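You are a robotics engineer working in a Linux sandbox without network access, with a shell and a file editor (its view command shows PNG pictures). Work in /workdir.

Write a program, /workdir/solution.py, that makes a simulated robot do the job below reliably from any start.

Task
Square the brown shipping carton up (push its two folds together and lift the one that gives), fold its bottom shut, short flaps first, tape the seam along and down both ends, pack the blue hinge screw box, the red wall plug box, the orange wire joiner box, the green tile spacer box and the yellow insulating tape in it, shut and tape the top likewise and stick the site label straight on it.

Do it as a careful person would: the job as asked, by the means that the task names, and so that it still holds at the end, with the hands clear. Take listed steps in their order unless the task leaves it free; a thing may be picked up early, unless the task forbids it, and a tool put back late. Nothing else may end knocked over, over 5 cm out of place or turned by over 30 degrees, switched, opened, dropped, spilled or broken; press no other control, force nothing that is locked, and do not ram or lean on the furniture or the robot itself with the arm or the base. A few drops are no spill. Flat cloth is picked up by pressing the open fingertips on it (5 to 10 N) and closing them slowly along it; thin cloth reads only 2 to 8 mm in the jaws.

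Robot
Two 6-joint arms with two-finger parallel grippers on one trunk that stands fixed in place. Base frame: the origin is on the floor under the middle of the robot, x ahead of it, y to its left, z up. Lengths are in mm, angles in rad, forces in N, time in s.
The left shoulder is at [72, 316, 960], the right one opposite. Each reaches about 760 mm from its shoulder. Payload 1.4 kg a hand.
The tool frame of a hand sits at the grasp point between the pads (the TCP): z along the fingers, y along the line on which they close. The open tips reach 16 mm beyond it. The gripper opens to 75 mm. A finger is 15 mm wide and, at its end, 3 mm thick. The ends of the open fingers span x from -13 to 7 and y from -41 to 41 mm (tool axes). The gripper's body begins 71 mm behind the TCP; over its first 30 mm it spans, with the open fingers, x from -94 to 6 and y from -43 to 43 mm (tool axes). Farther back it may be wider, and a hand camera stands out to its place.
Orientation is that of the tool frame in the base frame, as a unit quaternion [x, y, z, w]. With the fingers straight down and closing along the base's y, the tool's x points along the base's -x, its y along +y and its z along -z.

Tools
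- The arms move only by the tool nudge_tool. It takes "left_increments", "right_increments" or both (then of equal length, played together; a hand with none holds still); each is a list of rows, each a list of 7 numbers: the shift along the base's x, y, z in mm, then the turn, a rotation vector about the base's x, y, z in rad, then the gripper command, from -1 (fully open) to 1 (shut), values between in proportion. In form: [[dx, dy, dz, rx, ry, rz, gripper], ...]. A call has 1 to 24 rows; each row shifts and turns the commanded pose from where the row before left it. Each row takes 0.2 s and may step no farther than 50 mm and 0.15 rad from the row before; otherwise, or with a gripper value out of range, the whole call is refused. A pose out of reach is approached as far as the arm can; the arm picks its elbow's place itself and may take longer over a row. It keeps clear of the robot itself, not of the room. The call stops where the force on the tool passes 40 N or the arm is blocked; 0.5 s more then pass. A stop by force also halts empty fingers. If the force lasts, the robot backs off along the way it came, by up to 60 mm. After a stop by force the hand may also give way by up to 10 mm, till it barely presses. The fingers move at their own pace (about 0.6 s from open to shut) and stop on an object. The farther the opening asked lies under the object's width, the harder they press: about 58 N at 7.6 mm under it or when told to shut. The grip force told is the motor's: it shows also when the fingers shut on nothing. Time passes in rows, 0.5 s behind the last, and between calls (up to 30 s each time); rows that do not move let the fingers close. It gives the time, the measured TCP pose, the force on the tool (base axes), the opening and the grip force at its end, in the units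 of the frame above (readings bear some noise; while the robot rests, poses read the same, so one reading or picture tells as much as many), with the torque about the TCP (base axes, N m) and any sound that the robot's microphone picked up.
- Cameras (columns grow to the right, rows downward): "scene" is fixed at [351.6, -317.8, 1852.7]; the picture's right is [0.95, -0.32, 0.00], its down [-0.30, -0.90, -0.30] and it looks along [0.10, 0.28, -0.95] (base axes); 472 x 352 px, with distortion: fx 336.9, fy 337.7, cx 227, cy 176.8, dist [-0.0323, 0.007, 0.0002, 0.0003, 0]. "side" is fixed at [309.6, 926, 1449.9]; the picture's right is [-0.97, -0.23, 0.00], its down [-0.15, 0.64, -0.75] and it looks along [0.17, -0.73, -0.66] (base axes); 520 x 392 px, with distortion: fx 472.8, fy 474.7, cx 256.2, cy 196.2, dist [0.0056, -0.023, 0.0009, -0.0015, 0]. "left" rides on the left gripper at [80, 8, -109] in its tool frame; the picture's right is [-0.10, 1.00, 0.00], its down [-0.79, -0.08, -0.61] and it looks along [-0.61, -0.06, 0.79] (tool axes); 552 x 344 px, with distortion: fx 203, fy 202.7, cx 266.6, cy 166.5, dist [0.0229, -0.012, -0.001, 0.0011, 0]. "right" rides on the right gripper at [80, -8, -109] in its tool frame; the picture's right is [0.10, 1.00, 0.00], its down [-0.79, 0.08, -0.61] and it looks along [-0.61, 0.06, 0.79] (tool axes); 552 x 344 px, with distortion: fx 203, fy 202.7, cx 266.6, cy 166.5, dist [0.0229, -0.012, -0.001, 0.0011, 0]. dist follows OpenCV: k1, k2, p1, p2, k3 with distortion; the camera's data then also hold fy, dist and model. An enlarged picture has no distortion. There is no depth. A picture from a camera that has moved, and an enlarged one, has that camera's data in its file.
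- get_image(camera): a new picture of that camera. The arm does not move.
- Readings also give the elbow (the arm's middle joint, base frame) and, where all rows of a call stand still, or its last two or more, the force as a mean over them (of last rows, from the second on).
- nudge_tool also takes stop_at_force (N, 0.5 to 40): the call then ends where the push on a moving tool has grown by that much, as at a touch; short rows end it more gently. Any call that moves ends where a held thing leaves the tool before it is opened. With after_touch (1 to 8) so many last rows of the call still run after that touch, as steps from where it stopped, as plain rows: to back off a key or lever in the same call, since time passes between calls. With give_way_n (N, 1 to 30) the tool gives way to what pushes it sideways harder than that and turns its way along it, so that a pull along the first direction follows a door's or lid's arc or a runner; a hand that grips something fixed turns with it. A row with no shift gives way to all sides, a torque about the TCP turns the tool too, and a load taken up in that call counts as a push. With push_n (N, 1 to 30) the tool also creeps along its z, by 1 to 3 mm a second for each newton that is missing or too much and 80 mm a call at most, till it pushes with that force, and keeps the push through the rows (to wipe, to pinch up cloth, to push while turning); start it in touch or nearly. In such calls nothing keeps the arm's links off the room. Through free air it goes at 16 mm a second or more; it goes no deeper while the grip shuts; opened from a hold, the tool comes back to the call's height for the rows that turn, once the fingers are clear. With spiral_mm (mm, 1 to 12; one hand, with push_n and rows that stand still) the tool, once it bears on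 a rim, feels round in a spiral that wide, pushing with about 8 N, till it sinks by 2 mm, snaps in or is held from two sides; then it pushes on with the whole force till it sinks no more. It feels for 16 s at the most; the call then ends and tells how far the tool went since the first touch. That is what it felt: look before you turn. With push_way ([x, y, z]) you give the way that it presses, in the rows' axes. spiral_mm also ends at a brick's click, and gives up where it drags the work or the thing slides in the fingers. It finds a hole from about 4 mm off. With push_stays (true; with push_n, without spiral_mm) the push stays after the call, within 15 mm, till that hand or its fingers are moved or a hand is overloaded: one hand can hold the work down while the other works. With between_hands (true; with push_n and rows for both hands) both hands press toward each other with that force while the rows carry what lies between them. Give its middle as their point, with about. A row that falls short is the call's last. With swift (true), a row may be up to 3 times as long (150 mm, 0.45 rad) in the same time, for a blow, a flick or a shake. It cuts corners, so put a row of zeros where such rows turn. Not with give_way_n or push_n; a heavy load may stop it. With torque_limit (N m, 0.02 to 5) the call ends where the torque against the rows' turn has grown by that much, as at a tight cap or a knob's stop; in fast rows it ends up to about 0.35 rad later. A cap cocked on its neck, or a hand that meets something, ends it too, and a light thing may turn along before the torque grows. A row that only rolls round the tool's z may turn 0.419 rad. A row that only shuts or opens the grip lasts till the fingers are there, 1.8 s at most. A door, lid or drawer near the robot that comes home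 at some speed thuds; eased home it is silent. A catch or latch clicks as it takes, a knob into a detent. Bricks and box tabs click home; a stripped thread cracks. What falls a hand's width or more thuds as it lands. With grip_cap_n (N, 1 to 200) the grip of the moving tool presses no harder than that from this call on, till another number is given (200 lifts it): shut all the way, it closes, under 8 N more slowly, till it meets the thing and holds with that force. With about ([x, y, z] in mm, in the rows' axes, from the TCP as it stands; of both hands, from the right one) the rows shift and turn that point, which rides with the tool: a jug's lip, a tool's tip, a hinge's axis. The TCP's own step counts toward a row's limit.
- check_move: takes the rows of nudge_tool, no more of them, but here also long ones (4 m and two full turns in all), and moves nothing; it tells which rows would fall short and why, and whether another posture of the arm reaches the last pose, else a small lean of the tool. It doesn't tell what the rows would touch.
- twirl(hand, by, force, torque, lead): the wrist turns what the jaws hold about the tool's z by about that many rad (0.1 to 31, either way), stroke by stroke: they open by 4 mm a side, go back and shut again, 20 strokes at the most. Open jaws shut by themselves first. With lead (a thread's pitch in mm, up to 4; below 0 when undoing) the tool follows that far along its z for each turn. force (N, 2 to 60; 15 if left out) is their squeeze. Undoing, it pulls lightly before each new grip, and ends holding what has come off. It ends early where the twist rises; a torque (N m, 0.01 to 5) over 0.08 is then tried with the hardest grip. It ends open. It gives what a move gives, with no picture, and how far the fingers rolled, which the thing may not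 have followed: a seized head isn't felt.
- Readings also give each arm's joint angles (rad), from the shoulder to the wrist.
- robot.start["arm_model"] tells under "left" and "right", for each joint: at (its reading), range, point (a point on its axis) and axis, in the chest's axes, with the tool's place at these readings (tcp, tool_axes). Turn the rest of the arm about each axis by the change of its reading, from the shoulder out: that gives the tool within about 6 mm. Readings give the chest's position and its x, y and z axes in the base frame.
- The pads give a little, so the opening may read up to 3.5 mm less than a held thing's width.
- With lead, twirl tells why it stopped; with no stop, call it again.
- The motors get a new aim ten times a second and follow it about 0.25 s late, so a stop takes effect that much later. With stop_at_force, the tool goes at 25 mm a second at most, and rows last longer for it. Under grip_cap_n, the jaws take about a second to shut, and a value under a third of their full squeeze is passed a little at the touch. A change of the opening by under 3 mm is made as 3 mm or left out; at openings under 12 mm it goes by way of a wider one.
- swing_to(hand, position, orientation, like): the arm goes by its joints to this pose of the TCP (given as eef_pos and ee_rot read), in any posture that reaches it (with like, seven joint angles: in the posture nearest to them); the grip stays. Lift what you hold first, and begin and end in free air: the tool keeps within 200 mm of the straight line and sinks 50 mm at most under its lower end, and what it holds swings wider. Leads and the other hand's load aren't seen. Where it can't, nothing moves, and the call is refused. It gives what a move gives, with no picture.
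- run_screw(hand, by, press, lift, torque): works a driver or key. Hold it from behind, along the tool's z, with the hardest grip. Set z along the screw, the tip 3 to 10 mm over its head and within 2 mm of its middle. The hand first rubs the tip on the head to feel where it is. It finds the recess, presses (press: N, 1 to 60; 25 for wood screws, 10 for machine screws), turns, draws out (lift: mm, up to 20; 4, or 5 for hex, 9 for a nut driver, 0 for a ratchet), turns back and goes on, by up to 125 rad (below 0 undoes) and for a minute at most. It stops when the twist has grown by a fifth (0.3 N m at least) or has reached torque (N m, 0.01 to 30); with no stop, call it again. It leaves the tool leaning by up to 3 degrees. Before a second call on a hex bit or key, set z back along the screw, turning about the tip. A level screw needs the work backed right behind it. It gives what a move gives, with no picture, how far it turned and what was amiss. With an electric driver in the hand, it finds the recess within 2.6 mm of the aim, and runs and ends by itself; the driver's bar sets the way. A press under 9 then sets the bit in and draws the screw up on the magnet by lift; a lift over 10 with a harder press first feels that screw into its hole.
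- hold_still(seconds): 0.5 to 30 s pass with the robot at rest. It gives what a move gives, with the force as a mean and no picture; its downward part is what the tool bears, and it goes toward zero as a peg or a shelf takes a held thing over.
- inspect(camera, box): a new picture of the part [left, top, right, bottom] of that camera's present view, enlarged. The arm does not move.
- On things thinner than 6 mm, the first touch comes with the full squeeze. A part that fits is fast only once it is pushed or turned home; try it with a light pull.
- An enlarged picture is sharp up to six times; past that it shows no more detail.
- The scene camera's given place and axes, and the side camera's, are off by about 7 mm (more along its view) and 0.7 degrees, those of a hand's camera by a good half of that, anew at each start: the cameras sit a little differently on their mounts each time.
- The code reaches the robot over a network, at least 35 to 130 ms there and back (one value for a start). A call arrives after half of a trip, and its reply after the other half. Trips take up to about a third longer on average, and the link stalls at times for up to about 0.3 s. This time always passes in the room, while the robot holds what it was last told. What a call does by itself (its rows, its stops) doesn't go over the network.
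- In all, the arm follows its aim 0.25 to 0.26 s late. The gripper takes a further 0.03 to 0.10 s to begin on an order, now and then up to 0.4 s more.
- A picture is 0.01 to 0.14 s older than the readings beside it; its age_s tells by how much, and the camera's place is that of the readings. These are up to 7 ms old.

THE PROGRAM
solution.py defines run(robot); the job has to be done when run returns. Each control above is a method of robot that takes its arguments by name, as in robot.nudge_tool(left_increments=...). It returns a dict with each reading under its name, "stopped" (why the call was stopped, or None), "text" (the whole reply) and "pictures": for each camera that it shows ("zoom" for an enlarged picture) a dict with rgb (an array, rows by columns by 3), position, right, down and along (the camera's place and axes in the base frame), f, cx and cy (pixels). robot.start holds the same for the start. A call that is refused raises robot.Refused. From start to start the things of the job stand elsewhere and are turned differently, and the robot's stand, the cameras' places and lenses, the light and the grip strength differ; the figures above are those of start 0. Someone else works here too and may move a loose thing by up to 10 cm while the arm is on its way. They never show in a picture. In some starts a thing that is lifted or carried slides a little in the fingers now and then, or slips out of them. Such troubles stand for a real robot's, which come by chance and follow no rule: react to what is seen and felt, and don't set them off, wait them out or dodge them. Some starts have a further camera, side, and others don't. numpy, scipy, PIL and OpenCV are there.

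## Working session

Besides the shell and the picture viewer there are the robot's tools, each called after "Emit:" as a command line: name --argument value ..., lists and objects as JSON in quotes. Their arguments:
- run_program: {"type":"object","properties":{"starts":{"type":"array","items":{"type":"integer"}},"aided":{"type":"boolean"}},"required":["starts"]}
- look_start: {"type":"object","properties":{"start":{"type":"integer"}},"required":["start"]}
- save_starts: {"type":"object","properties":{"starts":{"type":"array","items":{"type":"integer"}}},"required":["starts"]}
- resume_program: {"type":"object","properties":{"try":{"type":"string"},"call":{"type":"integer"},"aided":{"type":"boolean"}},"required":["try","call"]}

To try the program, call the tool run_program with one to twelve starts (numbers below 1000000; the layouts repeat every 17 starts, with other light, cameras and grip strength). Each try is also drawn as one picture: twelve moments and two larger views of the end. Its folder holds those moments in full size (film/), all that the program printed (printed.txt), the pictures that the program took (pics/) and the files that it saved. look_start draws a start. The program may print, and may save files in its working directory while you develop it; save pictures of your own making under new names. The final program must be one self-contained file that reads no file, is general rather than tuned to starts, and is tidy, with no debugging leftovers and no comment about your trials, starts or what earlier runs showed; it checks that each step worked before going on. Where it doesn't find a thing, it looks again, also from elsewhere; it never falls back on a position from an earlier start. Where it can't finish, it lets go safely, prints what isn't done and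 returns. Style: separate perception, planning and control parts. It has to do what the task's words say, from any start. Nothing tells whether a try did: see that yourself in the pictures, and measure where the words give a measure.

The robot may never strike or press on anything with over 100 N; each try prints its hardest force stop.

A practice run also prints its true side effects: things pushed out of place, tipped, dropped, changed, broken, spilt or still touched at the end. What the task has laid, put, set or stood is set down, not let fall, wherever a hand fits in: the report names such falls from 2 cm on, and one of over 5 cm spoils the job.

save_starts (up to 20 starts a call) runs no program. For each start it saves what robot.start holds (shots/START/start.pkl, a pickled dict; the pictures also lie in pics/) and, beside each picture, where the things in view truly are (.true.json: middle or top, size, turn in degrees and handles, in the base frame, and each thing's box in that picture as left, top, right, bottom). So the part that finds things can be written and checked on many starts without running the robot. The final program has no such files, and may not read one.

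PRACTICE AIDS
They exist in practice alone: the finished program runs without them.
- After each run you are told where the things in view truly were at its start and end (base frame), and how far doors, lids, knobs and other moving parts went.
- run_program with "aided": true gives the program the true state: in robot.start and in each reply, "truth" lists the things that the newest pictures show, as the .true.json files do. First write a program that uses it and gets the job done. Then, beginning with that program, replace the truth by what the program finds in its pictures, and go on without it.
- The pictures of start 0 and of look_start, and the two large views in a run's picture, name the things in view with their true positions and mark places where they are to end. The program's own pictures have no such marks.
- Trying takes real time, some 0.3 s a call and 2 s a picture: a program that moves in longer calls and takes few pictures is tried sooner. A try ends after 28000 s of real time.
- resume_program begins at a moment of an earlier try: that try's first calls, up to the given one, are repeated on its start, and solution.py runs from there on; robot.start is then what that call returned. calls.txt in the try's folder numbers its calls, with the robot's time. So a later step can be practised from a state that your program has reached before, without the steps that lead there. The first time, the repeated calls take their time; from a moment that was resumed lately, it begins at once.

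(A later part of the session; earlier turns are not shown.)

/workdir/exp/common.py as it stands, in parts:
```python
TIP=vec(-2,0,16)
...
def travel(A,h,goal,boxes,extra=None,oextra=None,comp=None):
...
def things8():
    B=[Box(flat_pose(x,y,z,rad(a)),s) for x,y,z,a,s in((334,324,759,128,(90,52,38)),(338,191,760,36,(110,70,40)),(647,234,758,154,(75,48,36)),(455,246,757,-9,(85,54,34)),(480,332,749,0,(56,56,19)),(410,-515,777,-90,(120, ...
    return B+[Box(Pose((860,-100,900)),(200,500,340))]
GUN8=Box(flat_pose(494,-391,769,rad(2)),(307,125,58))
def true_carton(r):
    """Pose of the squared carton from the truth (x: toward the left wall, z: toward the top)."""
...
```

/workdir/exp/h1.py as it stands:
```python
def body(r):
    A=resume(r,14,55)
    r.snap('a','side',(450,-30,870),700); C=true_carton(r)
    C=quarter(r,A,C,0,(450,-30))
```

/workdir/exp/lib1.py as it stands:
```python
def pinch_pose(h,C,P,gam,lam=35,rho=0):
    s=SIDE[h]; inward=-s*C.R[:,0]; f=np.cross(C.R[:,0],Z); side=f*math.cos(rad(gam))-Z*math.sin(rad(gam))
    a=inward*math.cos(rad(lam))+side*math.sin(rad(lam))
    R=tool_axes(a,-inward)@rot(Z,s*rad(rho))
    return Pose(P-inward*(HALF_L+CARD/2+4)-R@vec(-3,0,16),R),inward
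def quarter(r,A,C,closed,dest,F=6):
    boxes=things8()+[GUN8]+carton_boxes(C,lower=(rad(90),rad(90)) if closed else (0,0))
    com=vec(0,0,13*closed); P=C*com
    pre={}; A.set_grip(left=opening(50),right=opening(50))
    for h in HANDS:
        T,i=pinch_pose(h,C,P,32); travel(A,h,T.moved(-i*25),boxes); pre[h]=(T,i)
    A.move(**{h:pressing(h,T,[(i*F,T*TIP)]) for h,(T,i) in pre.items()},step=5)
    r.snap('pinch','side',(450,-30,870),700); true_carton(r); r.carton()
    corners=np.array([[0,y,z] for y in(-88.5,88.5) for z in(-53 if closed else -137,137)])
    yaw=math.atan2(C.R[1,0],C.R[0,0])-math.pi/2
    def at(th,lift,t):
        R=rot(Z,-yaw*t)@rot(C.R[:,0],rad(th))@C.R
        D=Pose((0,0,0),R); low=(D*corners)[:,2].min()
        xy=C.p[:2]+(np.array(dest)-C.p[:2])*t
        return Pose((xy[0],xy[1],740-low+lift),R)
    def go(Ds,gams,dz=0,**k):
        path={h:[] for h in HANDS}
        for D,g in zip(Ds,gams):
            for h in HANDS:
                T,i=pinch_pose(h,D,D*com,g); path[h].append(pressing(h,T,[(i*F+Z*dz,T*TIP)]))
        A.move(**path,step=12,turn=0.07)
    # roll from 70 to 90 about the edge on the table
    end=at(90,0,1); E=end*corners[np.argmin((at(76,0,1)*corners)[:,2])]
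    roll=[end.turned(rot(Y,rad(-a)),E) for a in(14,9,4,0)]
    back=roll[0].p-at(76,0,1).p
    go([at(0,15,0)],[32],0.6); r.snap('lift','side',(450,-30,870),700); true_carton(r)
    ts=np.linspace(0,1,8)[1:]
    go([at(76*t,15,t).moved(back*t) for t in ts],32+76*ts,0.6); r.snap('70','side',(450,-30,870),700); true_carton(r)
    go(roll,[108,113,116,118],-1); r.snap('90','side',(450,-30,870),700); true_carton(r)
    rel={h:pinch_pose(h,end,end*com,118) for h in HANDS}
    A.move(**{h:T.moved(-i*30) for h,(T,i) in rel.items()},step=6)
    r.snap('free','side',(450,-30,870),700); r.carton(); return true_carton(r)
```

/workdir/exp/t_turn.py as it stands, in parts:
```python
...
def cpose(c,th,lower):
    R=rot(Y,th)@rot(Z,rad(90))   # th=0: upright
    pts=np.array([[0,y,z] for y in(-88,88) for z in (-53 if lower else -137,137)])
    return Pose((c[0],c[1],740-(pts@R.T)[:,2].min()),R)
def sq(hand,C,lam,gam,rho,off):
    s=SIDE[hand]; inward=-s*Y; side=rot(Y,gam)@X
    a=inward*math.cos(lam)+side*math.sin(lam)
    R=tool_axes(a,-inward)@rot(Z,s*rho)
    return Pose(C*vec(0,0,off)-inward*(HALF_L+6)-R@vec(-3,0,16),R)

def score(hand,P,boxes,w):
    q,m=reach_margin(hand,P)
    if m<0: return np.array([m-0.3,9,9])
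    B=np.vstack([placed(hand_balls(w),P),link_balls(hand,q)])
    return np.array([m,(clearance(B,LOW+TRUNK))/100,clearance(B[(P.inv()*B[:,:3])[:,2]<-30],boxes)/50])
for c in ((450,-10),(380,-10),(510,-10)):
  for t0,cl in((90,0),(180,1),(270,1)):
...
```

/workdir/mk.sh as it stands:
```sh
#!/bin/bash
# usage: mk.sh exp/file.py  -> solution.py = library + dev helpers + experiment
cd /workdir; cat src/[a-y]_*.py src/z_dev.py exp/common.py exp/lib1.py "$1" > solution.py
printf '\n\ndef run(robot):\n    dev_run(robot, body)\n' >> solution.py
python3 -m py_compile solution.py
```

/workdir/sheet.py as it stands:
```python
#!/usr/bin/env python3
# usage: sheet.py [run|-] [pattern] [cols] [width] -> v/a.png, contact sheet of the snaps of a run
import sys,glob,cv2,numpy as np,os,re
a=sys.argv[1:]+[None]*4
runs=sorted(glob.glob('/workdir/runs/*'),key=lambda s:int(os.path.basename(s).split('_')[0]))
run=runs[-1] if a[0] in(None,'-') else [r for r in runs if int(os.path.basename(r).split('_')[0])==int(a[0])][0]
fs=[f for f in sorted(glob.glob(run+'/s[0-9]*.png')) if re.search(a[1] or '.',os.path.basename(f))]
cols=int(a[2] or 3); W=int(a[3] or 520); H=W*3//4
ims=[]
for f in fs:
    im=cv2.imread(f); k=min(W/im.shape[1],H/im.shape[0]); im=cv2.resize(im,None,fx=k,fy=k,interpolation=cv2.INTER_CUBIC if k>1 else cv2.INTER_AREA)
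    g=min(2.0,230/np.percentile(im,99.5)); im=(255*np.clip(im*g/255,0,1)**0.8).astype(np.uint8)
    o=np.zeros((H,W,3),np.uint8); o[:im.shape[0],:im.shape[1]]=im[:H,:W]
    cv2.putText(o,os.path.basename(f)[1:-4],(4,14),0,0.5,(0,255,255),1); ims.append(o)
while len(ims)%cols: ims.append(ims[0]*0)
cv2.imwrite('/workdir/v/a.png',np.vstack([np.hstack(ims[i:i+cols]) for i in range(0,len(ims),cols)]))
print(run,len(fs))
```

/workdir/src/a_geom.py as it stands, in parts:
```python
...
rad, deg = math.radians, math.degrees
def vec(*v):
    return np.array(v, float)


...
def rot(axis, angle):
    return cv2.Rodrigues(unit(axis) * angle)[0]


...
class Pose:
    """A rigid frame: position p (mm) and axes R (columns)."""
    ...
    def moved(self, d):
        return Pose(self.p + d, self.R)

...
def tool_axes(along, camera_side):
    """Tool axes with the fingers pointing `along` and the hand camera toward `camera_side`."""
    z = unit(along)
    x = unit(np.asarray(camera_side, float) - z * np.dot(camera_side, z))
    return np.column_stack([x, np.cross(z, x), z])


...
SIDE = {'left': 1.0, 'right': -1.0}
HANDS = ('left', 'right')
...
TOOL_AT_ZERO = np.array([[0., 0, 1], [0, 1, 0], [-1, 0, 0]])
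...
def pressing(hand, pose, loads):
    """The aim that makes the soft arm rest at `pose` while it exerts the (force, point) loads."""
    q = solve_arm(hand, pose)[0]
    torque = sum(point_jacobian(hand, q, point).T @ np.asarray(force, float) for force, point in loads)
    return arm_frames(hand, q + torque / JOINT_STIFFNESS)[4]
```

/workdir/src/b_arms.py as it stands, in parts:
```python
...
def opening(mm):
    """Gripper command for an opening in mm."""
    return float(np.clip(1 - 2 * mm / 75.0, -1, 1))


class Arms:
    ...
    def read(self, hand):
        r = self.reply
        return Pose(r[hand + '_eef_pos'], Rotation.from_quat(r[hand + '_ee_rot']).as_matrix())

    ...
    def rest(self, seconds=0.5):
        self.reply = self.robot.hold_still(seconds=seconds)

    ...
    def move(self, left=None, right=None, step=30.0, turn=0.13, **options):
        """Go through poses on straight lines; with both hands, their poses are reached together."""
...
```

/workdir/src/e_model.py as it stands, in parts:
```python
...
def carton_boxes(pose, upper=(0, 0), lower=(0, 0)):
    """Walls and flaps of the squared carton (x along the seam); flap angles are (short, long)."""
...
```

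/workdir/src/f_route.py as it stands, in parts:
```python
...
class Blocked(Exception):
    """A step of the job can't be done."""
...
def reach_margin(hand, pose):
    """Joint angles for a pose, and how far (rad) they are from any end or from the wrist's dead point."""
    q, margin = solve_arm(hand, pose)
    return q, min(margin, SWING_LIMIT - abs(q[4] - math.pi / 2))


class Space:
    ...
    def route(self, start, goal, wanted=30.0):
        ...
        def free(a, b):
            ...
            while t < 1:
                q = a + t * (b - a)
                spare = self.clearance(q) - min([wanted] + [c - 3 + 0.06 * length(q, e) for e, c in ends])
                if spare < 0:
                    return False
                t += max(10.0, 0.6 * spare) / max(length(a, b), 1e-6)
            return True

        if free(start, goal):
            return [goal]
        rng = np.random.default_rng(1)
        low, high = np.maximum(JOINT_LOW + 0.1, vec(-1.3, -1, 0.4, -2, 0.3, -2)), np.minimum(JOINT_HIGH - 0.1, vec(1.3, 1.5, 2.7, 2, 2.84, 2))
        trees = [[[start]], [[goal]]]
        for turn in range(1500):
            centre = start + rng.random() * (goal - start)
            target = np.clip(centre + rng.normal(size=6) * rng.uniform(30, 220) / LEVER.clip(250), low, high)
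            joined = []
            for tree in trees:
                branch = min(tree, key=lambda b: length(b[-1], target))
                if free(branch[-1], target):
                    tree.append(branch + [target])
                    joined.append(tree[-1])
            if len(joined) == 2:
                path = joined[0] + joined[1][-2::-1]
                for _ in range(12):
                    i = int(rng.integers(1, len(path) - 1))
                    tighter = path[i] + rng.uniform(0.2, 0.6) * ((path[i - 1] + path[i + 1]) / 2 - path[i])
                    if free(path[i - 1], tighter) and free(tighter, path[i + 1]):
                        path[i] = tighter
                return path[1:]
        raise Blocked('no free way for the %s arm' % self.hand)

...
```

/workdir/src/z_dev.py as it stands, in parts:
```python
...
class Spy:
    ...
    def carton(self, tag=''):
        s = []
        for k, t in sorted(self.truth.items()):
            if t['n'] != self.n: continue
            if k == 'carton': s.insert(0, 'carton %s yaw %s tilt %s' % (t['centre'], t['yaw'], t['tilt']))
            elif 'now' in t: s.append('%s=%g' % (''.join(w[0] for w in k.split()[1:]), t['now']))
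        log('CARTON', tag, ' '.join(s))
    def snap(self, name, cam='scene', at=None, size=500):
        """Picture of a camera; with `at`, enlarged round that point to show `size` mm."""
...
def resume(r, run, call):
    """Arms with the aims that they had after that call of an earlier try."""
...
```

```bash
cd /workdir && ./lg | cut -c1-260; ./sheet.py - . 3 520
```

```text
TRUE carton [476.9 9.1 828.6] x [-1.4 100. -0.4] z [100. 1.4 -0.1] n 8 res 0.8
 #58 t81 nudge L [287.8 -18.2 780.2] F[0. -0.4 -0.6] w50.3 R [437.2 -255.7 832.1] F[1.1 0.3 0.1] w50.2
 travel left clear 2 -> 26 margin 0.50
 #59 t94 nudge L [253.4 -155.3 991.4] F[1. -0.4 -1.6] w50.3 R [436.9 -255.8 831.8] F[-0.4 -0.4 0.3] w50.2
 #60 t100 nudge L [573.7 31.9 1056.5] F[1.1 -0.6 0.8] w50.3 R [436.8 -255.7 831.8] F[0.1 -0.4 0. ] w50.2
 #61 t105 nudge L [381.1 -161.7 1010.8] F[-0.8 2.8 -1.5] w50.3 R [436.7 -255.9 831.7] F[0.5 -0.6 0.3] w50.2
 #62 t111 nudge L [514.8 167.2 1207.5] F[-3.2 1.7 -0.1] w50.3 R [436.5 -256. 831.5] F[-0.1 -0.6 0.8] w50.2
 #63 t115 nudge L [469.5 179. 832.7] F[-0.6 -0.2 -2. ] w50.3 R [436.4 -256. 831.5] F[0.1 0.3 0. ] w50.2
 travel right clear 49 -> 14 margin 0.53
 #64 t120 nudge L [468.2 177.9 831.3] F[0.9 0.9 -0.1] w50.3 R [475.8 -160.8 835.1] F[2.1 0.4 -0.5] w50.2
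 #65 t123 nudge L [464.6 144.9 836. ] F[-0.8 5. 2.3] w50.4 R [468.5 -130.3 832.7] F[-1.4 -6.3 0.8] w50.2
TRUE carton [482.2 8.1 828.6] x [-2.5 100. 0.2] z [100. 2.5 -0.2] n 9 res 0.7
CARTON carton [482.0, 8.0, 742.0] yaw -89.0 tilt 0 bbf=-0.1 bw=90.2 lbf=1.3 ltf=0 lw=89.8 rbf=0 rtf=0 rw=89.8
 #67 t125 nudge L [465.8 144.9 847. ] F[-0.6 4.4 -2. ] w50.3 R [472.7 -130.1 851.4] F[1.6 -4.9 -1.1] w50.2
TRUE carton [484.8 8.7 833.8] x [-3.5 99.9 3.6] z [99.9 3.5 -0.1] n 9 res 2.8
 #69 t130 nudge L [415.4 92.9 927.5] F[-2.2 0.2 0.1] w50.3 R [415. -150.3 928.7] F[-3.6 0.5 -0.1] w50.2
TRUE carton [498.6 -16.8 822.5] x [-8.7 99.1 10.2] z [99.6 8.9 -1.7] n 9 res 19.2
 #71 t133 nudge L [451.3 91.2 888. ] F[-2. 0.3 0. ] w50.3 R [451.3 -149.7 888. ] F[-6.3 0.2 -0.1] w50.2
TRUE carton [514.3 -59.7 794.1] x [-13.6 96.6 21.9] z [98.7 15.1 -5.7] n 9 res 51.6
 #73 t134 nudge L [451.4 96. 887.4] F[-1.9 -0.7 0.7] w50.3 R [452.3 -149.9 888.6] F[-1.4 0.1 -0.2] w50.2 right hand out of reach, approached as far as the arm can: row 1 (row 1: joint 4 at its end (1 is at the shoulder); short by 6.0 mm and 0.017 rad)
CARTON carton [504.0, 10.0, 742.0] yaw -81.0 tilt 0 bbf=-0.9 btf=0 bw=136.5 lbf=1 ltf=0 lw=43.5 rbf=1 rw=43.5
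TRUE carton [514.3 -59.7 794.1] x [-13.6 96.6 21.9] z [98.7 15.1 -5.7] n 9 res 51.6
/workdir/runs/015_start8 6
```

View /workdir/v/a.png

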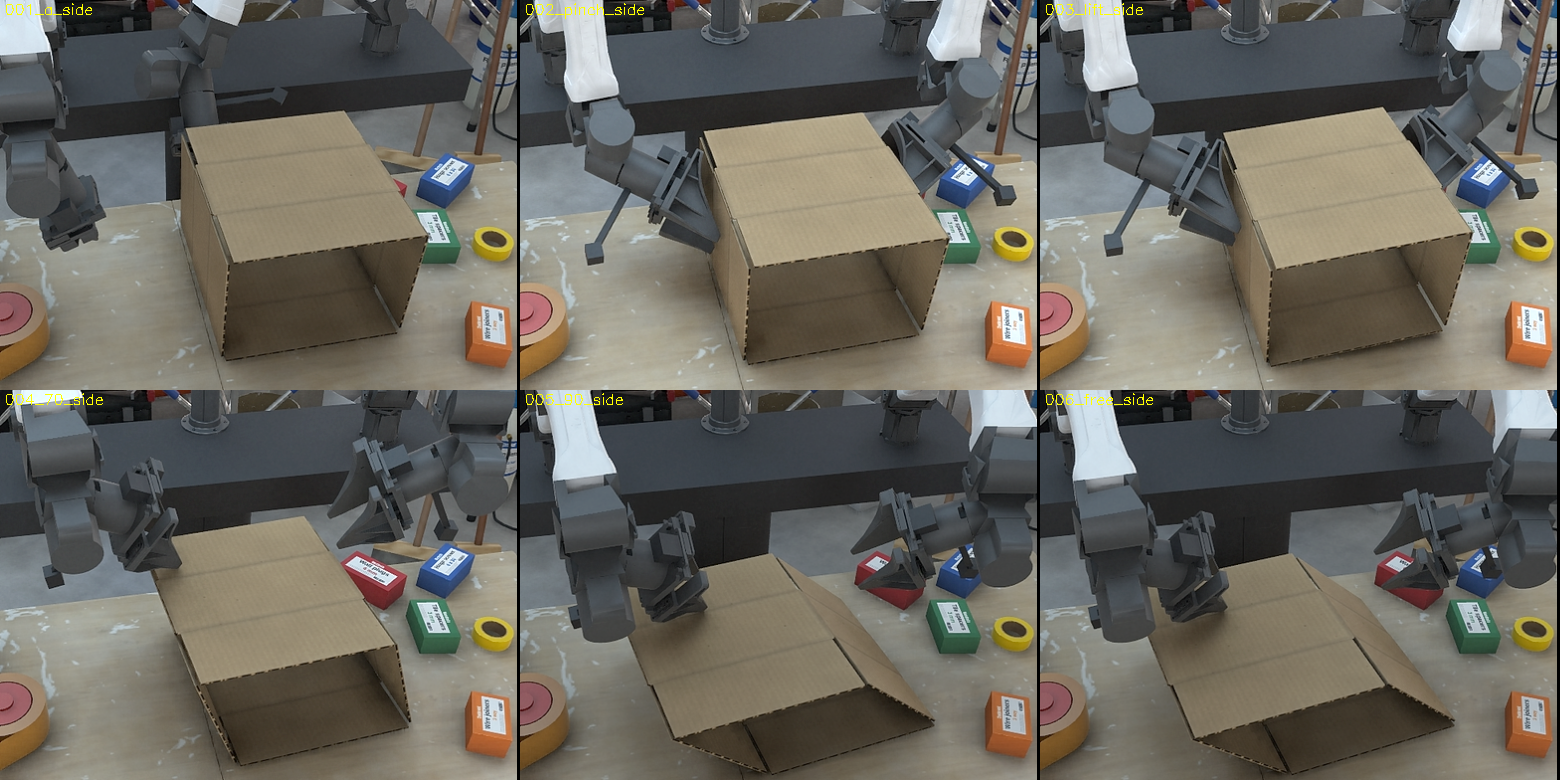

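```bash
cd /workdir && cat > exp/h2.py <<'E'
def body(r):
    A=resume(r,15,65)
    T={h:A.read(h) for h in HANDS}
    def go(F,dz,dx=0):
        A.move(**{h:pressing(h,T[h].moved(vec(dx,0,dz)),[(-SIDE[h]*Y*F,T[h]*TIP+vec(dx,0,dz))]) for h in HANDS},step=5)
    for F in (12,8,5):
        go(F,0); go(F,25); r.snap('F%d'%F,'side',(450,-30,870),500); true_carton(r); r.carton()
        A.rest(3); r.snap('F%d'%F,'side',(450,-30,870),500); true_carton(r)
        go(F,0)
E
./mk.sh exp/h2.py
```

```text
(no output)
```

Emit:
resume_program --try "015_start8" --call 65 --aided true

```text
start 8: the program ran to its end; ended at 150 s after 19 calls; force stops 0; side effects: px carton right is still touched; px carton left is still touched; picture: runs/016_start8/film.png
truly, at the start (base frame, mm): brown shipping carton middle [470.0, 0.0, 742.0], turned -90.0 degrees; blue hinge screw box middle [334.0, 324.0, 759.0], turned 128.0 degrees; brown shipping carton inside top [425.0, 0.0, 828.0], turned -90.0 degrees; red wall plug box middle [338.0, 191.0, 760.0], turned 36.0 degrees; orange wire joiner box middle [647.0, 234.0, 758.0], turned 154.0 degrees; green tile spacer box middle [455.0, 246.0, 757.0], turned -9.0 degrees; yellow insulating tape middle [480.0, 332.0, 749.0], turned 23.0 degrees; site label middle [390.0, -515.0, 815.0], turned -90.0 degrees; brown shipping carton back bottom flap middle [376.0, -170.0, 752.0], turned to 0.0 degrees (shut 90.0, open 0.0); brown shipping carton front bottom flap middle [376.0, 0.0, 742.0], turned to 0.0 degrees (shut 90.0, open 0.0); brown shipping carton back wall middle [470.0, -170.0, 752.0], turned to 178.0 degrees (shut 90.0, open 0.0); brown shipping carton left bottom flap middle [380.0, 35.0,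 749.0], turned to 0.0 degrees (shut 90.0, open 0.0); brown shipping carton left wall middle [470.0, 35.0, 749.0], turned to 2.0 degrees (shut 90.0, open 0.0); brown shipping carton back top flap middle [564.0, -170.0, 752.0], turned to 0.0 degrees (shut 90.0, open 0.0); brown shipping carton right top flap middle [560.0, -205.0, 745.0], turned to -0.0 degrees (shut 90.0, open 0.0); brown shipping carton left top flap middle [560.0, 35.0, 749.0], turned to 0.0 degrees (shut 90.0, open 0.0)
truly, at the end (base frame, mm): brown shipping carton middle [484.0, 8.0, 742.0], turned -87.0 degrees; blue hinge screw box middle [334.0, 324.0, 759.0], turned 128.0 degrees; brown shipping carton inside top [440.0, 6.0, 828.0], turned -87.0 degrees; red wall plug box middle [337.0, 193.0, 760.0], turned 35.0 degrees; orange wire joiner box middle [647.0, 234.0, 758.0], turned 154.0 degrees; green tile spacer box middle [455.0, 246.0, 757.0], turned -9.0 degrees; yellow insulating tape middle [480.0, 332.0, 749.0], turned 23.0 degrees; site label middle [390.0, -515.0, 815.0], turned -90.0 degrees; brown shipping carton left wall middle [477.0, 128.0, 829.0], turned to 88.7 degrees (shut 90.0, open 0.0); brown shipping carton right wall middle [491.0, -115.0, 829.0], turned to 88.7 degrees (shut 90.0, open 0.0); brown shipping carton right bottom flap middle [401.0, -120.0, 828.0], turned to 0.0 degrees (shut 90.0, open 0.0); brown shipping carton left bottom flap middle [388.0, 122.0, 829.0], turned to 1.3 degrees (shut 90.0, open 0.0); brown shipping carton left top flap middle [567.0, 133.0, 829.0], turned to 0.0 degrees (shut 90.0, open 0.0); brown shipping carton right top flap middle [581.0, -110.0, 828.0], turned to 0.0 degrees (shut 90.0, open 0.0); brown shipping carton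 back wall middle [484.0, 5.0, 915.0], turned to 91.3 degrees (shut 90.0, open 0.0); brown shipping carton back bottom flap middle [391.0, -1.0, 915.0], turned to -0.1 degrees (shut 90.0, open 0.0)
truly, parts that move: brown shipping carton back bottom flap turns from 90 (shut) to 0 (open) degrees: 0 at the start, -0.1 to 0 on the way, -0.1 at the end; brown shipping carton front bottom flap turns from 90 (shut) to 0 (open) degrees: 0 at the start, 0 to 0 on the way, -0 at the end; brown shipping carton back wall turns from 90 (shut) to 0 (open) degrees: 178 at the start, 83.9 to 178 on the way, 91.3 at the end; brown shipping carton left bottom flap turns from 90 (shut) to 0 (open) degrees: 0 at the start, 0 to 1.3 on the way, 1.3 at the end; brown shipping carton left wall turns from 90 (shut) to 0 (open) degrees: 2 at the start, 2 to 96.1 on the way, 88.7 at the end; brown shipping carton back top flap turns from 90 (shut) to 0 (open) degrees: 0 at the start, 0 to 0 on the way, 0 at the end; brown shipping carton right top flap turns from 90 (shut) to 0 (open) degrees: -0 at the start, -0 to -0 on the way, 0 at the end; brown shipping carton left top flap turns from 90 (shut) to 0 (open) degrees: 0 at the start, 0 to 0 on the way, 0 at the end
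```

```bash
cd /workdir && ./lg | cut -c1-260; ./sheet.py - 'F12|F5' 2 700
```

```text
 #66 t126 nudge L [463. 141.1 836.8] F[-0.9 12. 0.7] w50.4 R [468.2 -129.7 833.3] F[1.2 -10.8 1.3] w50.2
 #67 t127 nudge L [464.2 140.1 862.1] F[0.7 10.5 0. ] w50.4 R [468.3 -129.2 856.7] F[0.3 -10.1 -0.8] w50.2
TRUE carton [484.7 6.8 841.2] x [-4. 99.6 8.5] z [99.9 4. -0. ] n 9 res 8.2
CARTON carton [485.0, 6.0, 754.0] yaw -87.0 tilt 6 bbf=-0.1 bw=83.9 lbf=1.3 ltf=0 lw=96.1 rbf=0 rtf=0 rw=96.1
 #70 t131 hold_ L [464.2 140.1 862.2] F[0.1 11.2 -0.5] w50.4 R [468.3 -129.1 856.8] F[0.4 -10.9 -0.6] w50.2
TRUE carton [484.6 6.8 841.2] x [-4.2 99.6 8.5] z [99.9 4.2 -0.1] n 9 res 8.2
 #72 t133 nudge L [461.4 141.3 836.8] F[-1.3 11. 1.6] w50.4 R [467.9 -129.1 834. ] F[1.5 -11.4 1.9] w50.2
 #73 t134 nudge L [462.5 141.7 836.4] F[0.2 8.2 0.9] w50.4 R [469.3 -131.1 832.8] F[0. -7.7 -0.6] w50.2
 #74 t136 nudge L [462.9 141.4 858.5] F[-0.2 6.8 -0.9] w50.3 R [470.2 -130.7 857.1] F[1.1 -6.8 -0.6] w50.2
TRUE carton [484.8 7. 839.3] x [-5.6 99.6 7.5] z [99.8 5.6 0.1] n 9 res 5.5
CARTON carton [485.0, 8.0, 753.0] yaw -87.0 tilt 5 bbf=-0.1 bw=85.6 lbf=1.3 ltf=0 lw=94.4 rbf=0 rtf=0 rw=94.4
 #76 t140 hold_ L [462.9 141.4 858.5] F[-0.1 7.8 -0.9] w50.3 R [470.1 -130.6 857. ] F[0.9 -7.1 -0.9] w50.2
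TRUE carton [484.8 7. 839.6] x [-5.6 99.5 7.7] z [99.8 5.6 0.1] n 9 res 6.7
 #78 t142 nudge L [461.4 141.8 836.2] F[-0.7 7.2 0.3] w50.4 R [468. -131.3 833.1] F[0.3 -8.2 0.7] w50.2
 #79 t143 nudge L [462.2 142.3 836.1] F[-0.6 5.2 0.3] w50.3 R [468.5 -132.6 831.1] F[-0.4 -4.6 -0.4] w50.2
 #80 t145 nudge L [462.1 142.7 856. ] F[0.2 4.1 -1.3] w50.3 R [470.2 -132.1 855.5] F[-0.6 -4.1 -0.4] w50.2
TRUE carton [484.3 7.4 838.2] x [-6.2 99.6 7. ] z [99.8 6.2 -0.1] n 9 res 4.4
CARTON carton [484.0, 9.0, 751.0] yaw -86.0 tilt 5 bbf=-0.1 bw=86.9 lbf=1.3 ltf=0 lw=93.1 rbf=0 rtf=0 rw=93.1
 #82 t148 hold_ L [462.1 142.7 856. ] F[0.1 4.5 -1.2] w50.3 R [470. -132. 855.4] F[0.8 -4.8 -0.9] w50.2
TRUE carton [484.3 7.5 838.2] x [-6.1 99.6 6.9] z [99.8 6.1 -0.1] n 9 res 4.5
 #84 t150 nudge L [462.8 142.3 836.2] F[-1.1 4.7 1.7] w50.3 R [468.2 -132.5 832.2] F[0.5 -5.2 0.2] w50.2
/workdir/runs/016_start8 4
```

View /workdir/v/a.png

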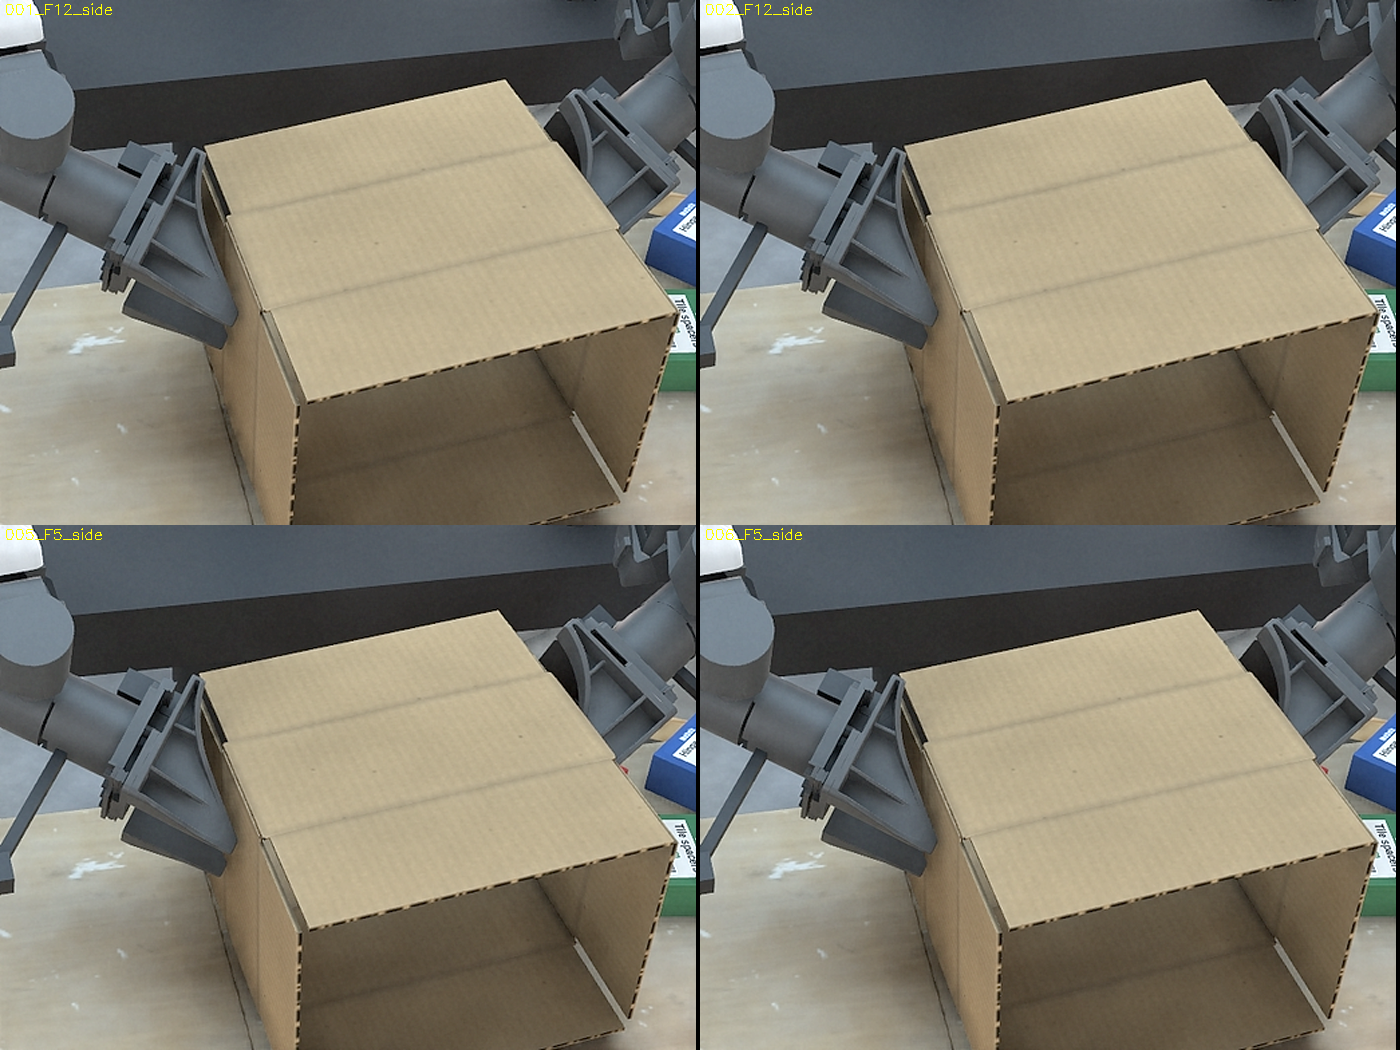

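```bash
cd /workdir && cat > exp/h2.py <<'E'
def body(r):
    A=resume(r,16,84)
    r.snap('a','side',(450,-30,870),500); C=true_carton(r)
    L=A.read('left'); h='right'
    A.go('left',L); A.go(h,A.read(h).moved(-Y*25),step=8)
    for lam,rho,gam,dz in((15,0,40,20),(35,0,70,0),(30,180,50,10)):
        T,i=pinch_pose(h,C,C.p+Z*dz,gam,lam,rho)
        travel(A,h,T.moved(-i*25),things8()+[GUN8]+carton_boxes(C))
        TT={'left':L,'right':T.moved(i*3)}
        def go(F,dz):
            A.move(**{h:pressing(h,TT[h].moved(Z*dz),[(-SIDE[h]*Y*F,TT[h]*TIP+Z*dz)]) for h in HANDS},step=5)
        go(8,0); go(8,25); r.snap('l%d_%d'%(lam,rho),'side',(450,-30,870),500); true_carton(r); r.carton()
        go(8,0); go(0,0); A.go(h,T.moved(-i*25),step=8)
E
./mk.sh exp/h2.py
```

```text
(no output)
```

Emit:
resume_program --try "016_start8" --call 84 --aided true

```text
start 8: the program ran to its end; ended at 196 s after 26 calls; force stops 0; side effects: px carton left is still touched; picture: runs/017_start8/film.png
truly, at the start (base frame, mm): brown shipping carton middle [470.0, 0.0, 742.0], turned -90.0 degrees; blue hinge screw box middle [334.0, 324.0, 759.0], turned 128.0 degrees; brown shipping carton inside top [425.0, 0.0, 828.0], turned -90.0 degrees; red wall plug box middle [338.0, 191.0, 760.0], turned 36.0 degrees; orange wire joiner box middle [647.0, 234.0, 758.0], turned 154.0 degrees; green tile spacer box middle [455.0, 246.0, 757.0], turned -9.0 degrees; yellow insulating tape middle [480.0, 332.0, 749.0], turned 23.0 degrees; site label middle [390.0, -515.0, 815.0], turned -90.0 degrees; brown shipping carton back bottom flap middle [376.0, -170.0, 752.0], turned to 0.0 degrees (shut 90.0, open 0.0); brown shipping carton front bottom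 flap middle [376.0, 0.0, 742.0], turned to 0.0 degrees (shut 90.0, open 0.0); brown shipping carton back wall middle [470.0, -170.0, 752.0], turned to 178.0 degrees (shut 90.0, open 0.0); brown shipping carton left bottom flap middle [380.0, 35.0, 749.0], turned to 0.0 degrees (shut 90.0, open 0.0); brown shipping carton left wall middle [470.0, 35.0, 749.0], turned to 2.0 degrees (shut 90.0, open 0.0); brown shipping carton back top flap middle [564.0, -170.0, 752.0], turned to 0.0 degrees (shut 90.0, open 0.0); brown shipping carton right top flap middle [560.0, -205.0, 745.0], turned to -0.0 degrees (shut 90.0, open 0.0); brown shipping carton left top flap middle [560.0, 35.0, 749.0], turned to 0.0 degrees (shut 90.0, open 0.0)
truly, at the end (base frame, mm): brown shipping carton middle [504.0, 37.0, 742.0], turned -75.0 degrees; blue hinge screw box middle [334.0, 324.0, 759.0], turned 128.0 degrees; red wall plug box middle [337.0, 193.0, 760.0], turned 35.0 degrees; orange wire joiner box middle [647.0, 234.0, 758.0], turned 154.0 degrees; green tile spacer box middle [455.0, 246.0, 757.0], turned -9.0 degrees; yellow insulating tape middle [480.0, 332.0, 749.0], turned 23.0 degrees; site label middle [390.0, -515.0, 815.0], turned -90.0 degrees; brown shipping carton left wall middle [480.0, 128.0, 824.0], turned to 70.4 degrees (shut 90.0, open 0.0); brown shipping carton right bottom flap middle [455.0, -130.0, 823.0], turned to 1.4 degrees (shut 90.0, open 0.0); brown shipping carton right wall middle [542.0, -108.0, 823.0], turned to 70.4 degrees (shut 90.0, open 0.0); brown shipping carton left bottom flap middle [394.0, 104.0, 824.0], turned to 1.3 degrees (shut 90.0, open 0.0); brown shipping carton left top flap middle [567.0, 150.0, 824.0], turned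 to 0.0 degrees (shut 90.0, open 0.0); brown shipping carton back bottom flap middle [428.0, -41.0, 906.0], turned to -0.1 degrees (shut 90.0, open 0.0); brown shipping carton back wall middle [518.0, -18.0, 906.0], turned to 109.6 degrees (shut 90.0, open 0.0); brown shipping carton right top flap middle [629.0, -85.0, 823.0], turned to 0.0 degrees (shut 90.0, open 0.0); brown shipping carton front bottom flap middle [413.0, 14.0, 742.0], turned to 0.0 degrees (shut 90.0, open 0.0)
truly, parts that move: brown shipping carton back bottom flap turns from 90 (shut) to 0 (open) degrees: 0 at the start, -0.1 to 0 on the way, -0.1 at the end; brown shipping carton front bottom flap turns from 90 (shut) to 0 (open) degrees: 0 at the start, 0 to 0 on the way, 0 at the end; brown shipping carton back wall turns from 90 (shut) to 0 (open) degrees: 178 at the start, 83.9 to 178 on the way, 109.6 at the end; brown shipping carton left bottom flap turns from 90 (shut) to 0 (open) degrees: 0 at the start, 0 to 1.3 on the way, 1.3 at the end; brown shipping carton left wall turns from 90 (shut) to 0 (open) degrees: 2 at the start, 2 to 96.1 on the way, 70.4 at the end; brown shipping carton back top flap turns from 90 (shut) to 0 (open) degrees: 0 at the start, 0 to 0 on the way, 0 at the end; brown shipping carton right top flap turns from 90 (shut) to 0 (open) degrees: -0 at the start, -0 to -0 on the way, 0 at the end; brown shipping carton left top flap turns from 90 (shut) to 0 (open) degrees: 0 at the start, 0 to 0 on the way, 0 at the end
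```

```bash
cd /workdir && ./lg | cut -c1-200 | grep -B1 -A1 TRUE
```

```text
TRUE carton [484.2 6.5 828.6] x [-5.6 99.8 0.6] z [99.8 5.6 -0.1] n 10 res 1.2
 #87 t152 nudge L [466.5 147.6 835.6] F[0.2 3.4 -0.5] w50.4 R [465.9 -129.4 833. ] F[1. -3.6 0.6] w50.2
--
 #91 t161 nudge L [456.4 136.2 855.6] F[-0.3 7.1 -2.5] w50.2 R [491.9 -136.6 869.4] F[1.8 -7.1 -1.8] w50.2
TRUE carton [485.6 0.8 844.7] x [-7.6 99.7 0.8] z [99.7 7.7 -1.3] n 10 res 1.6
CARTON carton [484.0, 3.0, 758.0] yaw -86.0 tilt 1 bbf=-0.1 btf=0 bw=91.4 lbf=1.3 ltf=0 lw=88.6 rbf=0 rtf=0 rw=88.6
--
 #98 t173 nudge L [455.5 135.5 855. ] F[-0.3 7.2 -1.9] w50.3 R [489.8 -134.4 856.8] F[1.5 -7.5 -1.1] w50.2
TRUE carton [491. 2.9 842.7] x [-11.8 99.3 2.5] z [99.3 11.8 -2.8] n 10 res 5.2
CARTON carton [488.0, 10.0, 756.0] yaw -83.0 tilt 2 bbf=-0.1 bw=94.7 fbf=0 lbf=1.3 ltf=0 lw=85.3 rbf=1.5 rtf=0 rw=85.3
--
 #106 t191 nudge L [446.4 116.8 863.5] F[-0.1 1.1 -2. ] w50.4 R [475.1 -117. 868.4] F[-0.2 -1. -1. ] w50.2
TRUE carton [504.5 7.2 882.5] x [-31.2 92. -23.5] z [94.9 29. -12.6] n 9 res 38.5
CARTON carton [492.0, 23.0, 801.0] yaw -70.0 tilt 25 bbf=-0.1 bw=127.3 fbf=0 lbf=1.3 ltf=0 lw=52.7 rbf=1.4 rw=52.7
```

```bash
cd /workdir
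python3 - <<'E'
s=open('/workdir/exp/t_turn.py').read()
i=s.index('for c in ((450')
s=s[:i]+'''
for c in ((450,0),(380,0)):
  for t0,cl in((90,0),(180,1),(270,1)):
   for tot in (85,):
    ths=[0,20,45,70,tot]; Cs=[cpose(c,rad(t0+t),cl) for t in ths]
    bx=[carton_boxes(C,lower=(rad(90),rad(90)) if cl else (0,0)) for C in Cs]
    for h in HANDS:
      out=[]
      for rho,ls in((0,(10,18,25)),(180,(25,35,45))):
        res=[]
        for l0,l1,g0,up in itertools.product(ls,ls,range(-10,60,8),(0,25)):
            sc=np.array([9,9,9.]); off=Cs[0].R.T@Z*up if t0==90 else vec(0,0,13*cl+0.4*up*(t0==270))
            for t,C,b in zip(ths,Cs,bx):
                sc=np.minimum(sc,score(h,sq(h,Pose(C*off,C.R),rad(l0+(l1-l0)*t/tot),rad(g0+t),rad(rho),0),b,44))
                if sc.min()<-0.2: break
            res.append((round(float(sc.min()),2),l0,l1,g0,up,list(np.round(sc*100).astype(int).tolist())))
        out.append((rho,sorted(res,reverse=True)[0]))
      print(c,t0,h,out)
print('flap grip')
for xc in (370,410,450,490,530):
  for dz in (0,-40):
    C=cpose((xc,0),rad(90),0); bx=carton_boxes(C); bx=[b for i,b in enumerate(bx) if i not in(2,5)]
    ok=[]
    for p in range(0,90,5):
        R=tool_axes(vec(math.cos(rad(p)),0,-math.sin(rad(p))),-Z if p<60 else -X)
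        P=Pose((xc-108,122,828+dz),R); s=score('left',P,bx,20)
        if s.min()>0.08: ok.append(p)
    print(xc,dz,ok)
for x in (350,400,450,500):
    print('end',x,[max(p for p in range(0,140,2) if reach_margin('left',Pose((x,122,z),rot(Y,rad(p))@TOOL_AT_ZERO))[1]>0.08) for z in(905,995)])
'''
open('/workdir/exp/t_turn.py','w').write(s)
E
time python3 exp/t_turn.py
```

```text
(450, 0) 90 left [(0, (0.24, 18, 25, 22, 25, [24, 29, 62])), (180, (0.26, 45, 35, 22, 25, [26, 27, 46]))]
(450, 0) 90 right [(0, (0.18, 25, 25, 22, 25, [19, 18, 62])), (180, (0.11, 45, 35, 30, 25, [12, 11, 48]))]
(450, 0) 180 left [(0, (0.15, 25, 25, 38, 25, [15, 15, 62])), (180, (0.32, 45, 45, 30, 25, [32, 35, 68]))]
(450, 0) 180 right [(0, (-0.04, 25, 25, 38, 25, [15, -4, 62])), (180, (0.19, 45, 45, 22, 25, [31, 19, 68]))]
(450, 0) 270 left [(0, (-0.01, 25, 25, 38, 25, [14, -1, 62])), (180, (0.08, 45, 45, 38, 25, [11, 8, 54]))]
(450, 0) 270 right [(0, (-0.2, 25, 25, 38, 25, [14, -20, 62])), (180, (-0.11, 45, 45, 38, 25, [11, -11, 54]))]
(380, 0) 90 left [(0, (0.24, 18, 25, 30, 25, [24, 24, 62])), (180, (0.26, 45, 45, 30, 25, [26, 30, 48]))]
(380, 0) 90 right [(0, (0.15, 25, 25, 30, 25, [20, 15, 62])), (180, (0.14, 45, 35, 38, 25, [19, 14, 67]))]
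(380, 0) 180 left [(0, (0.16, 25, 25, 46, 25, [23, 16, 62])), (180, (0.3, 45, 45, 38, 25, [31, 30, 68]))]
(380, 0) 180 right [(0, (-0.02, 25, 25, 54, 25, [5, -2, 62])), (180, (0.16, 45, 45, 30, 25, [26, 16, 68]))]
(380, 0) 270 left [(0, (0.02, 25, 25, 54, 25, [4, 2, 62])), (180, (0.09, 45, 45, 46, 25, [20, 9, 59]))]
(380, 0) 270 right [(0, (-0.17, 25, 25, 54, 25, [4, -17, 62])), (180, (-0.1, 45, 45, 46, 25, [20, -10, 59]))]
flap grip
370 0 []
370 -40 []
410 0 []
410 -40 []
450 0 []
450 -40 []
490 0 []
490 -40 []
530 0 []
530 -40 []
end 350 [106, 88]
end 400 [100, 84]
end 450 [92, 78]
end 500 [84, 72]
real	0m7.132s
user	0m7.154s
sys	0m0.072s
```

```bash
cd /workdir && python3 - <<'E'
s=open('src/f_route.py').read()
a=s.index("                path = joined[0] + joined[1][-2::-1]"); b=s.index("        raise Blocked('no free way")
s=s[:a]+"                return shortened(joined[0] + joined[1][-2::-1])[1:]\n"+s[b:]
s=s.replace("""        if free(start, goal):
            return [goal]
        rng = np.random.default_rng(1)
""","""        def shortened(path):
            for _ in range(80):
                i, j = sorted(rng.integers(0, len(path) - 1, 2))
                if i < j:
                    a, b = (path[k] + rng.random() * (path[k + 1] - path[k]) for k in (i, j))
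                    whole = rng.random() < 0.4
                    a, b = (path[i], path[j + 1]) if whole else (a, b)
                    if free(a, b):
                        path = path[:i + 1] + ([] if whole else [a, b]) + path[j + 1:]
            return path

        if free(start, goal):
            return [goal]
        rng = np.random.default_rng(1)
""")
open('src/f_route.py','w').write(s)
s=open('exp/lib1.py').read()
s=s.replace("def quarter(r,A,C,closed,dest,F=6):","def quarter(r,A,C,closed,dest,F=7,g0=24,lam=22,rho=0,w=44,up=25,rigid=76,follow=14):\n    pp=lambda h,C,P,g:pinch_pose(h,C,P,g,lam,rho)")
s=s.replace("=pinch_pose(h,C,P,32)","=pp(h,C,P,g0)").replace("pinch_pose(h,D,","pp(h,D,").replace("pinch_pose(h,end,end*com,118)","pp(h,end,end*com,g0+rigid+follow)")
s=s.replace("com=vec(0,0,13*closed)","com=vec(0,0,13*closed)+C.R.T@Z*up").replace("opening(50)","opening(w)")
s=s.replace("at(76,","at(rigid,").replace("(14,9,4,0)","np.linspace(90-rigid,0,4)").replace("76*t,","rigid*t,").replace("32+76*ts","g0+rigid*ts").replace("[108,113,116,118]","g0+rigid+np.linspace(0,follow,4)").replace("[32],0.6","[g0],0.6").replace("CARD/2+4)","CARD/2+1)")
open('exp/lib1.py','w').write(s)
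E
./mk.sh exp/h1.py
```

```text
  File "solution.py", line 650
    roll=[end.turned(rot(Y,rad(-a)),E) for a innp.linspace(90-rigid,0,4)]
                                             ^^^^
SyntaxError: 'in' expected after for-loop variables
```

Emit:
resume_program --try "014_start8" --call 55 --aided true

```text
start 8: the program crashed; ended at 79 s after 0 calls; force stops 0; side effects: none; picture: runs/018_start8/film.png
truly, at the start (base frame, mm): brown shipping carton middle [470.0, 0.0, 742.0], turned -90.0 degrees; blue hinge screw box middle [334.0, 324.0, 759.0], turned 128.0 degrees; brown shipping carton inside top [425.0, 0.0, 828.0], turned -90.0 degrees; red wall plug box middle [338.0, 191.0, 760.0], turned 36.0 degrees; orange wire joiner box middle [647.0, 234.0, 758.0], turned 154.0 degrees; green tile spacer box middle [455.0, 246.0, 757.0], turned -9.0 degrees; yellow insulating tape middle [480.0, 332.0, 749.0], turned 23.0 degrees; site label middle [390.0, -515.0, 815.0], turned -90.0 degrees; brown shipping carton back bottom flap middle [376.0, -170.0, 752.0], turned to 0.0 degrees (shut 90.0, open 0.0); brown shipping carton front bottom flap middle [376.0, 0.0, 742.0], turned to 0.0 degrees (shut 90.0, open 0.0); brown shipping carton back wall middle [470.0, -170.0, 752.0], turned to 178.0 degrees (shut 90.0, open 0.0); brown shipping carton left bottom flap middle [380.0, 35.0, 749.0], turned to 0.0 degrees (shut 90.0, open 0.0); brown shipping carton left wall middle [470.0, 35.0, 749.0], turned to 2.0 degrees (shut 90.0, open 0.0); brown shipping carton back top flap middle [564.0, -170.0, 752.0], turned to 0.0 degrees (shut 90.0, open 0.0); brown shipping carton right top flap middle [560.0, -205.0, 745.0], turned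 to -0.0 degrees (shut 90.0, open 0.0); brown shipping carton left top flap middle [560.0, 35.0, 749.0], turned to 0.0 degrees (shut 90.0, open 0.0)
truly, at the end (base frame, mm): brown shipping carton middle [477.0, 8.0, 742.0], turned -89.0 degrees; blue hinge screw box middle [334.0, 324.0, 759.0], turned 128.0 degrees; brown shipping carton inside top [432.0, 8.0, 829.0], turned -89.0 degrees; red wall plug box middle [337.0, 193.0, 760.0], turned 35.0 degrees; orange wire joiner box middle [647.0, 234.0, 758.0], turned 154.0 degrees; green tile spacer box middle [455.0, 246.0, 757.0], turned -9.0 degrees; yellow insulating tape middle [480.0, 332.0, 749.0], turned 23.0 degrees; site label middle [390.0, -515.0, 815.0], turned -90.0 degrees; brown shipping carton front bottom flap middle [383.0, 7.0, 742.0], turned to -0.0 degrees (shut 90.0, open 0.0); brown shipping carton right wall middle [479.0, -113.0, 829.0], turned to 90.6 degrees (shut 90.0, open 0.0); brown shipping carton right bottom flap middle [389.0, -114.0, 829.0], turned to 0.0 degrees (shut 90.0, open 0.0); red tape gun middle [494.0, -391.0, 769.0], turned 2.0 degrees; brown shipping carton back bottom flap middle [383.0, 9.0, 915.0], turned to -0.1 degrees (shut 90.0, open 0.0); brown shipping carton left bottom flap middle [385.0, 129.0, 829.0], turned to 1.3 degrees (shut 90.0, open 0.0); brown shipping carton right top flap middle [569.0, -111.0, 829.0], turned to 0.0 degrees (shut 90.0, open 0.0); brown shipping carton back wall middle [477.0, 10.0, 915.0], turned to 89.4 degrees (shut 90.0, open 0.0)
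truly, parts that move: brown shipping carton back bottom flap turns from 90 (shut) to 0 (open) degrees: 0 at the start, -0.1 to 0 on the way, -0.1 at the end; brown shipping carton front bottom flap turns from 90 (shut) to 0 (open) degrees: 0 at the start, 0 to 0 on the way, -0 at the end; brown shipping carton back wall turns from 90 (shut) to 0 (open) degrees: 178 at the start, 89.4 to 178 on the way, 89.4 at the end; brown shipping carton left bottom flap turns from 90 (shut) to 0 (open) degrees: 0 at the start, 0 to 1.3 on the way, 1.3 at the end; brown shipping carton left wall turns from 90 (shut) to 0 (open) degrees: 2 at the start, 2 to 2 on the way, 2 at the end; brown shipping carton back top flap turns from 90 (shut) to 0 (open) degrees: 0 at the start, 0 to 0 on the way, 0 at the end; brown shipping carton right top flap turns from 90 (shut) to 0 (open) degrees: -0 at the start, -0 to -0 on the way, 0 at the end; brown shipping carton left top flap turns from 90 (shut) to 0 (open) degrees: 0 at the start, 0 to 0 on the way, 0 at the end
Traceback (most recent call last):
  File "solution.py", line 650
    roll=[end.turned(rot(Y,rad(-a)),E) for a innp.linspace(90-rigid,0,4)]
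                                             ^^^^
SyntaxError: 'in' expected after for-loop variables
```

```bash
cd /workdir && ./lg | cut -c1-260; ./sheet.py - . 3 520
```

```text
cat: /workdir/runs/018_start8/log.txt: No such file or directory
Traceback (most recent call last):
  File "/workdir/./sheet.py", line 16, in <module>
    cv2.imwrite('/workdir/v/a.png',np.vstack([np.hstack(ims[i:i+cols]) for i in range(0,len(ims),cols)]))
                                   ~~~~~~~~~^^^^^^^^^^^^^^^^^^^^^^^^^^^^^^^^^^^^^^^^^^^^^^^^^^^^^^^^^^^^
ValueError: need at least one array to concatenate
```

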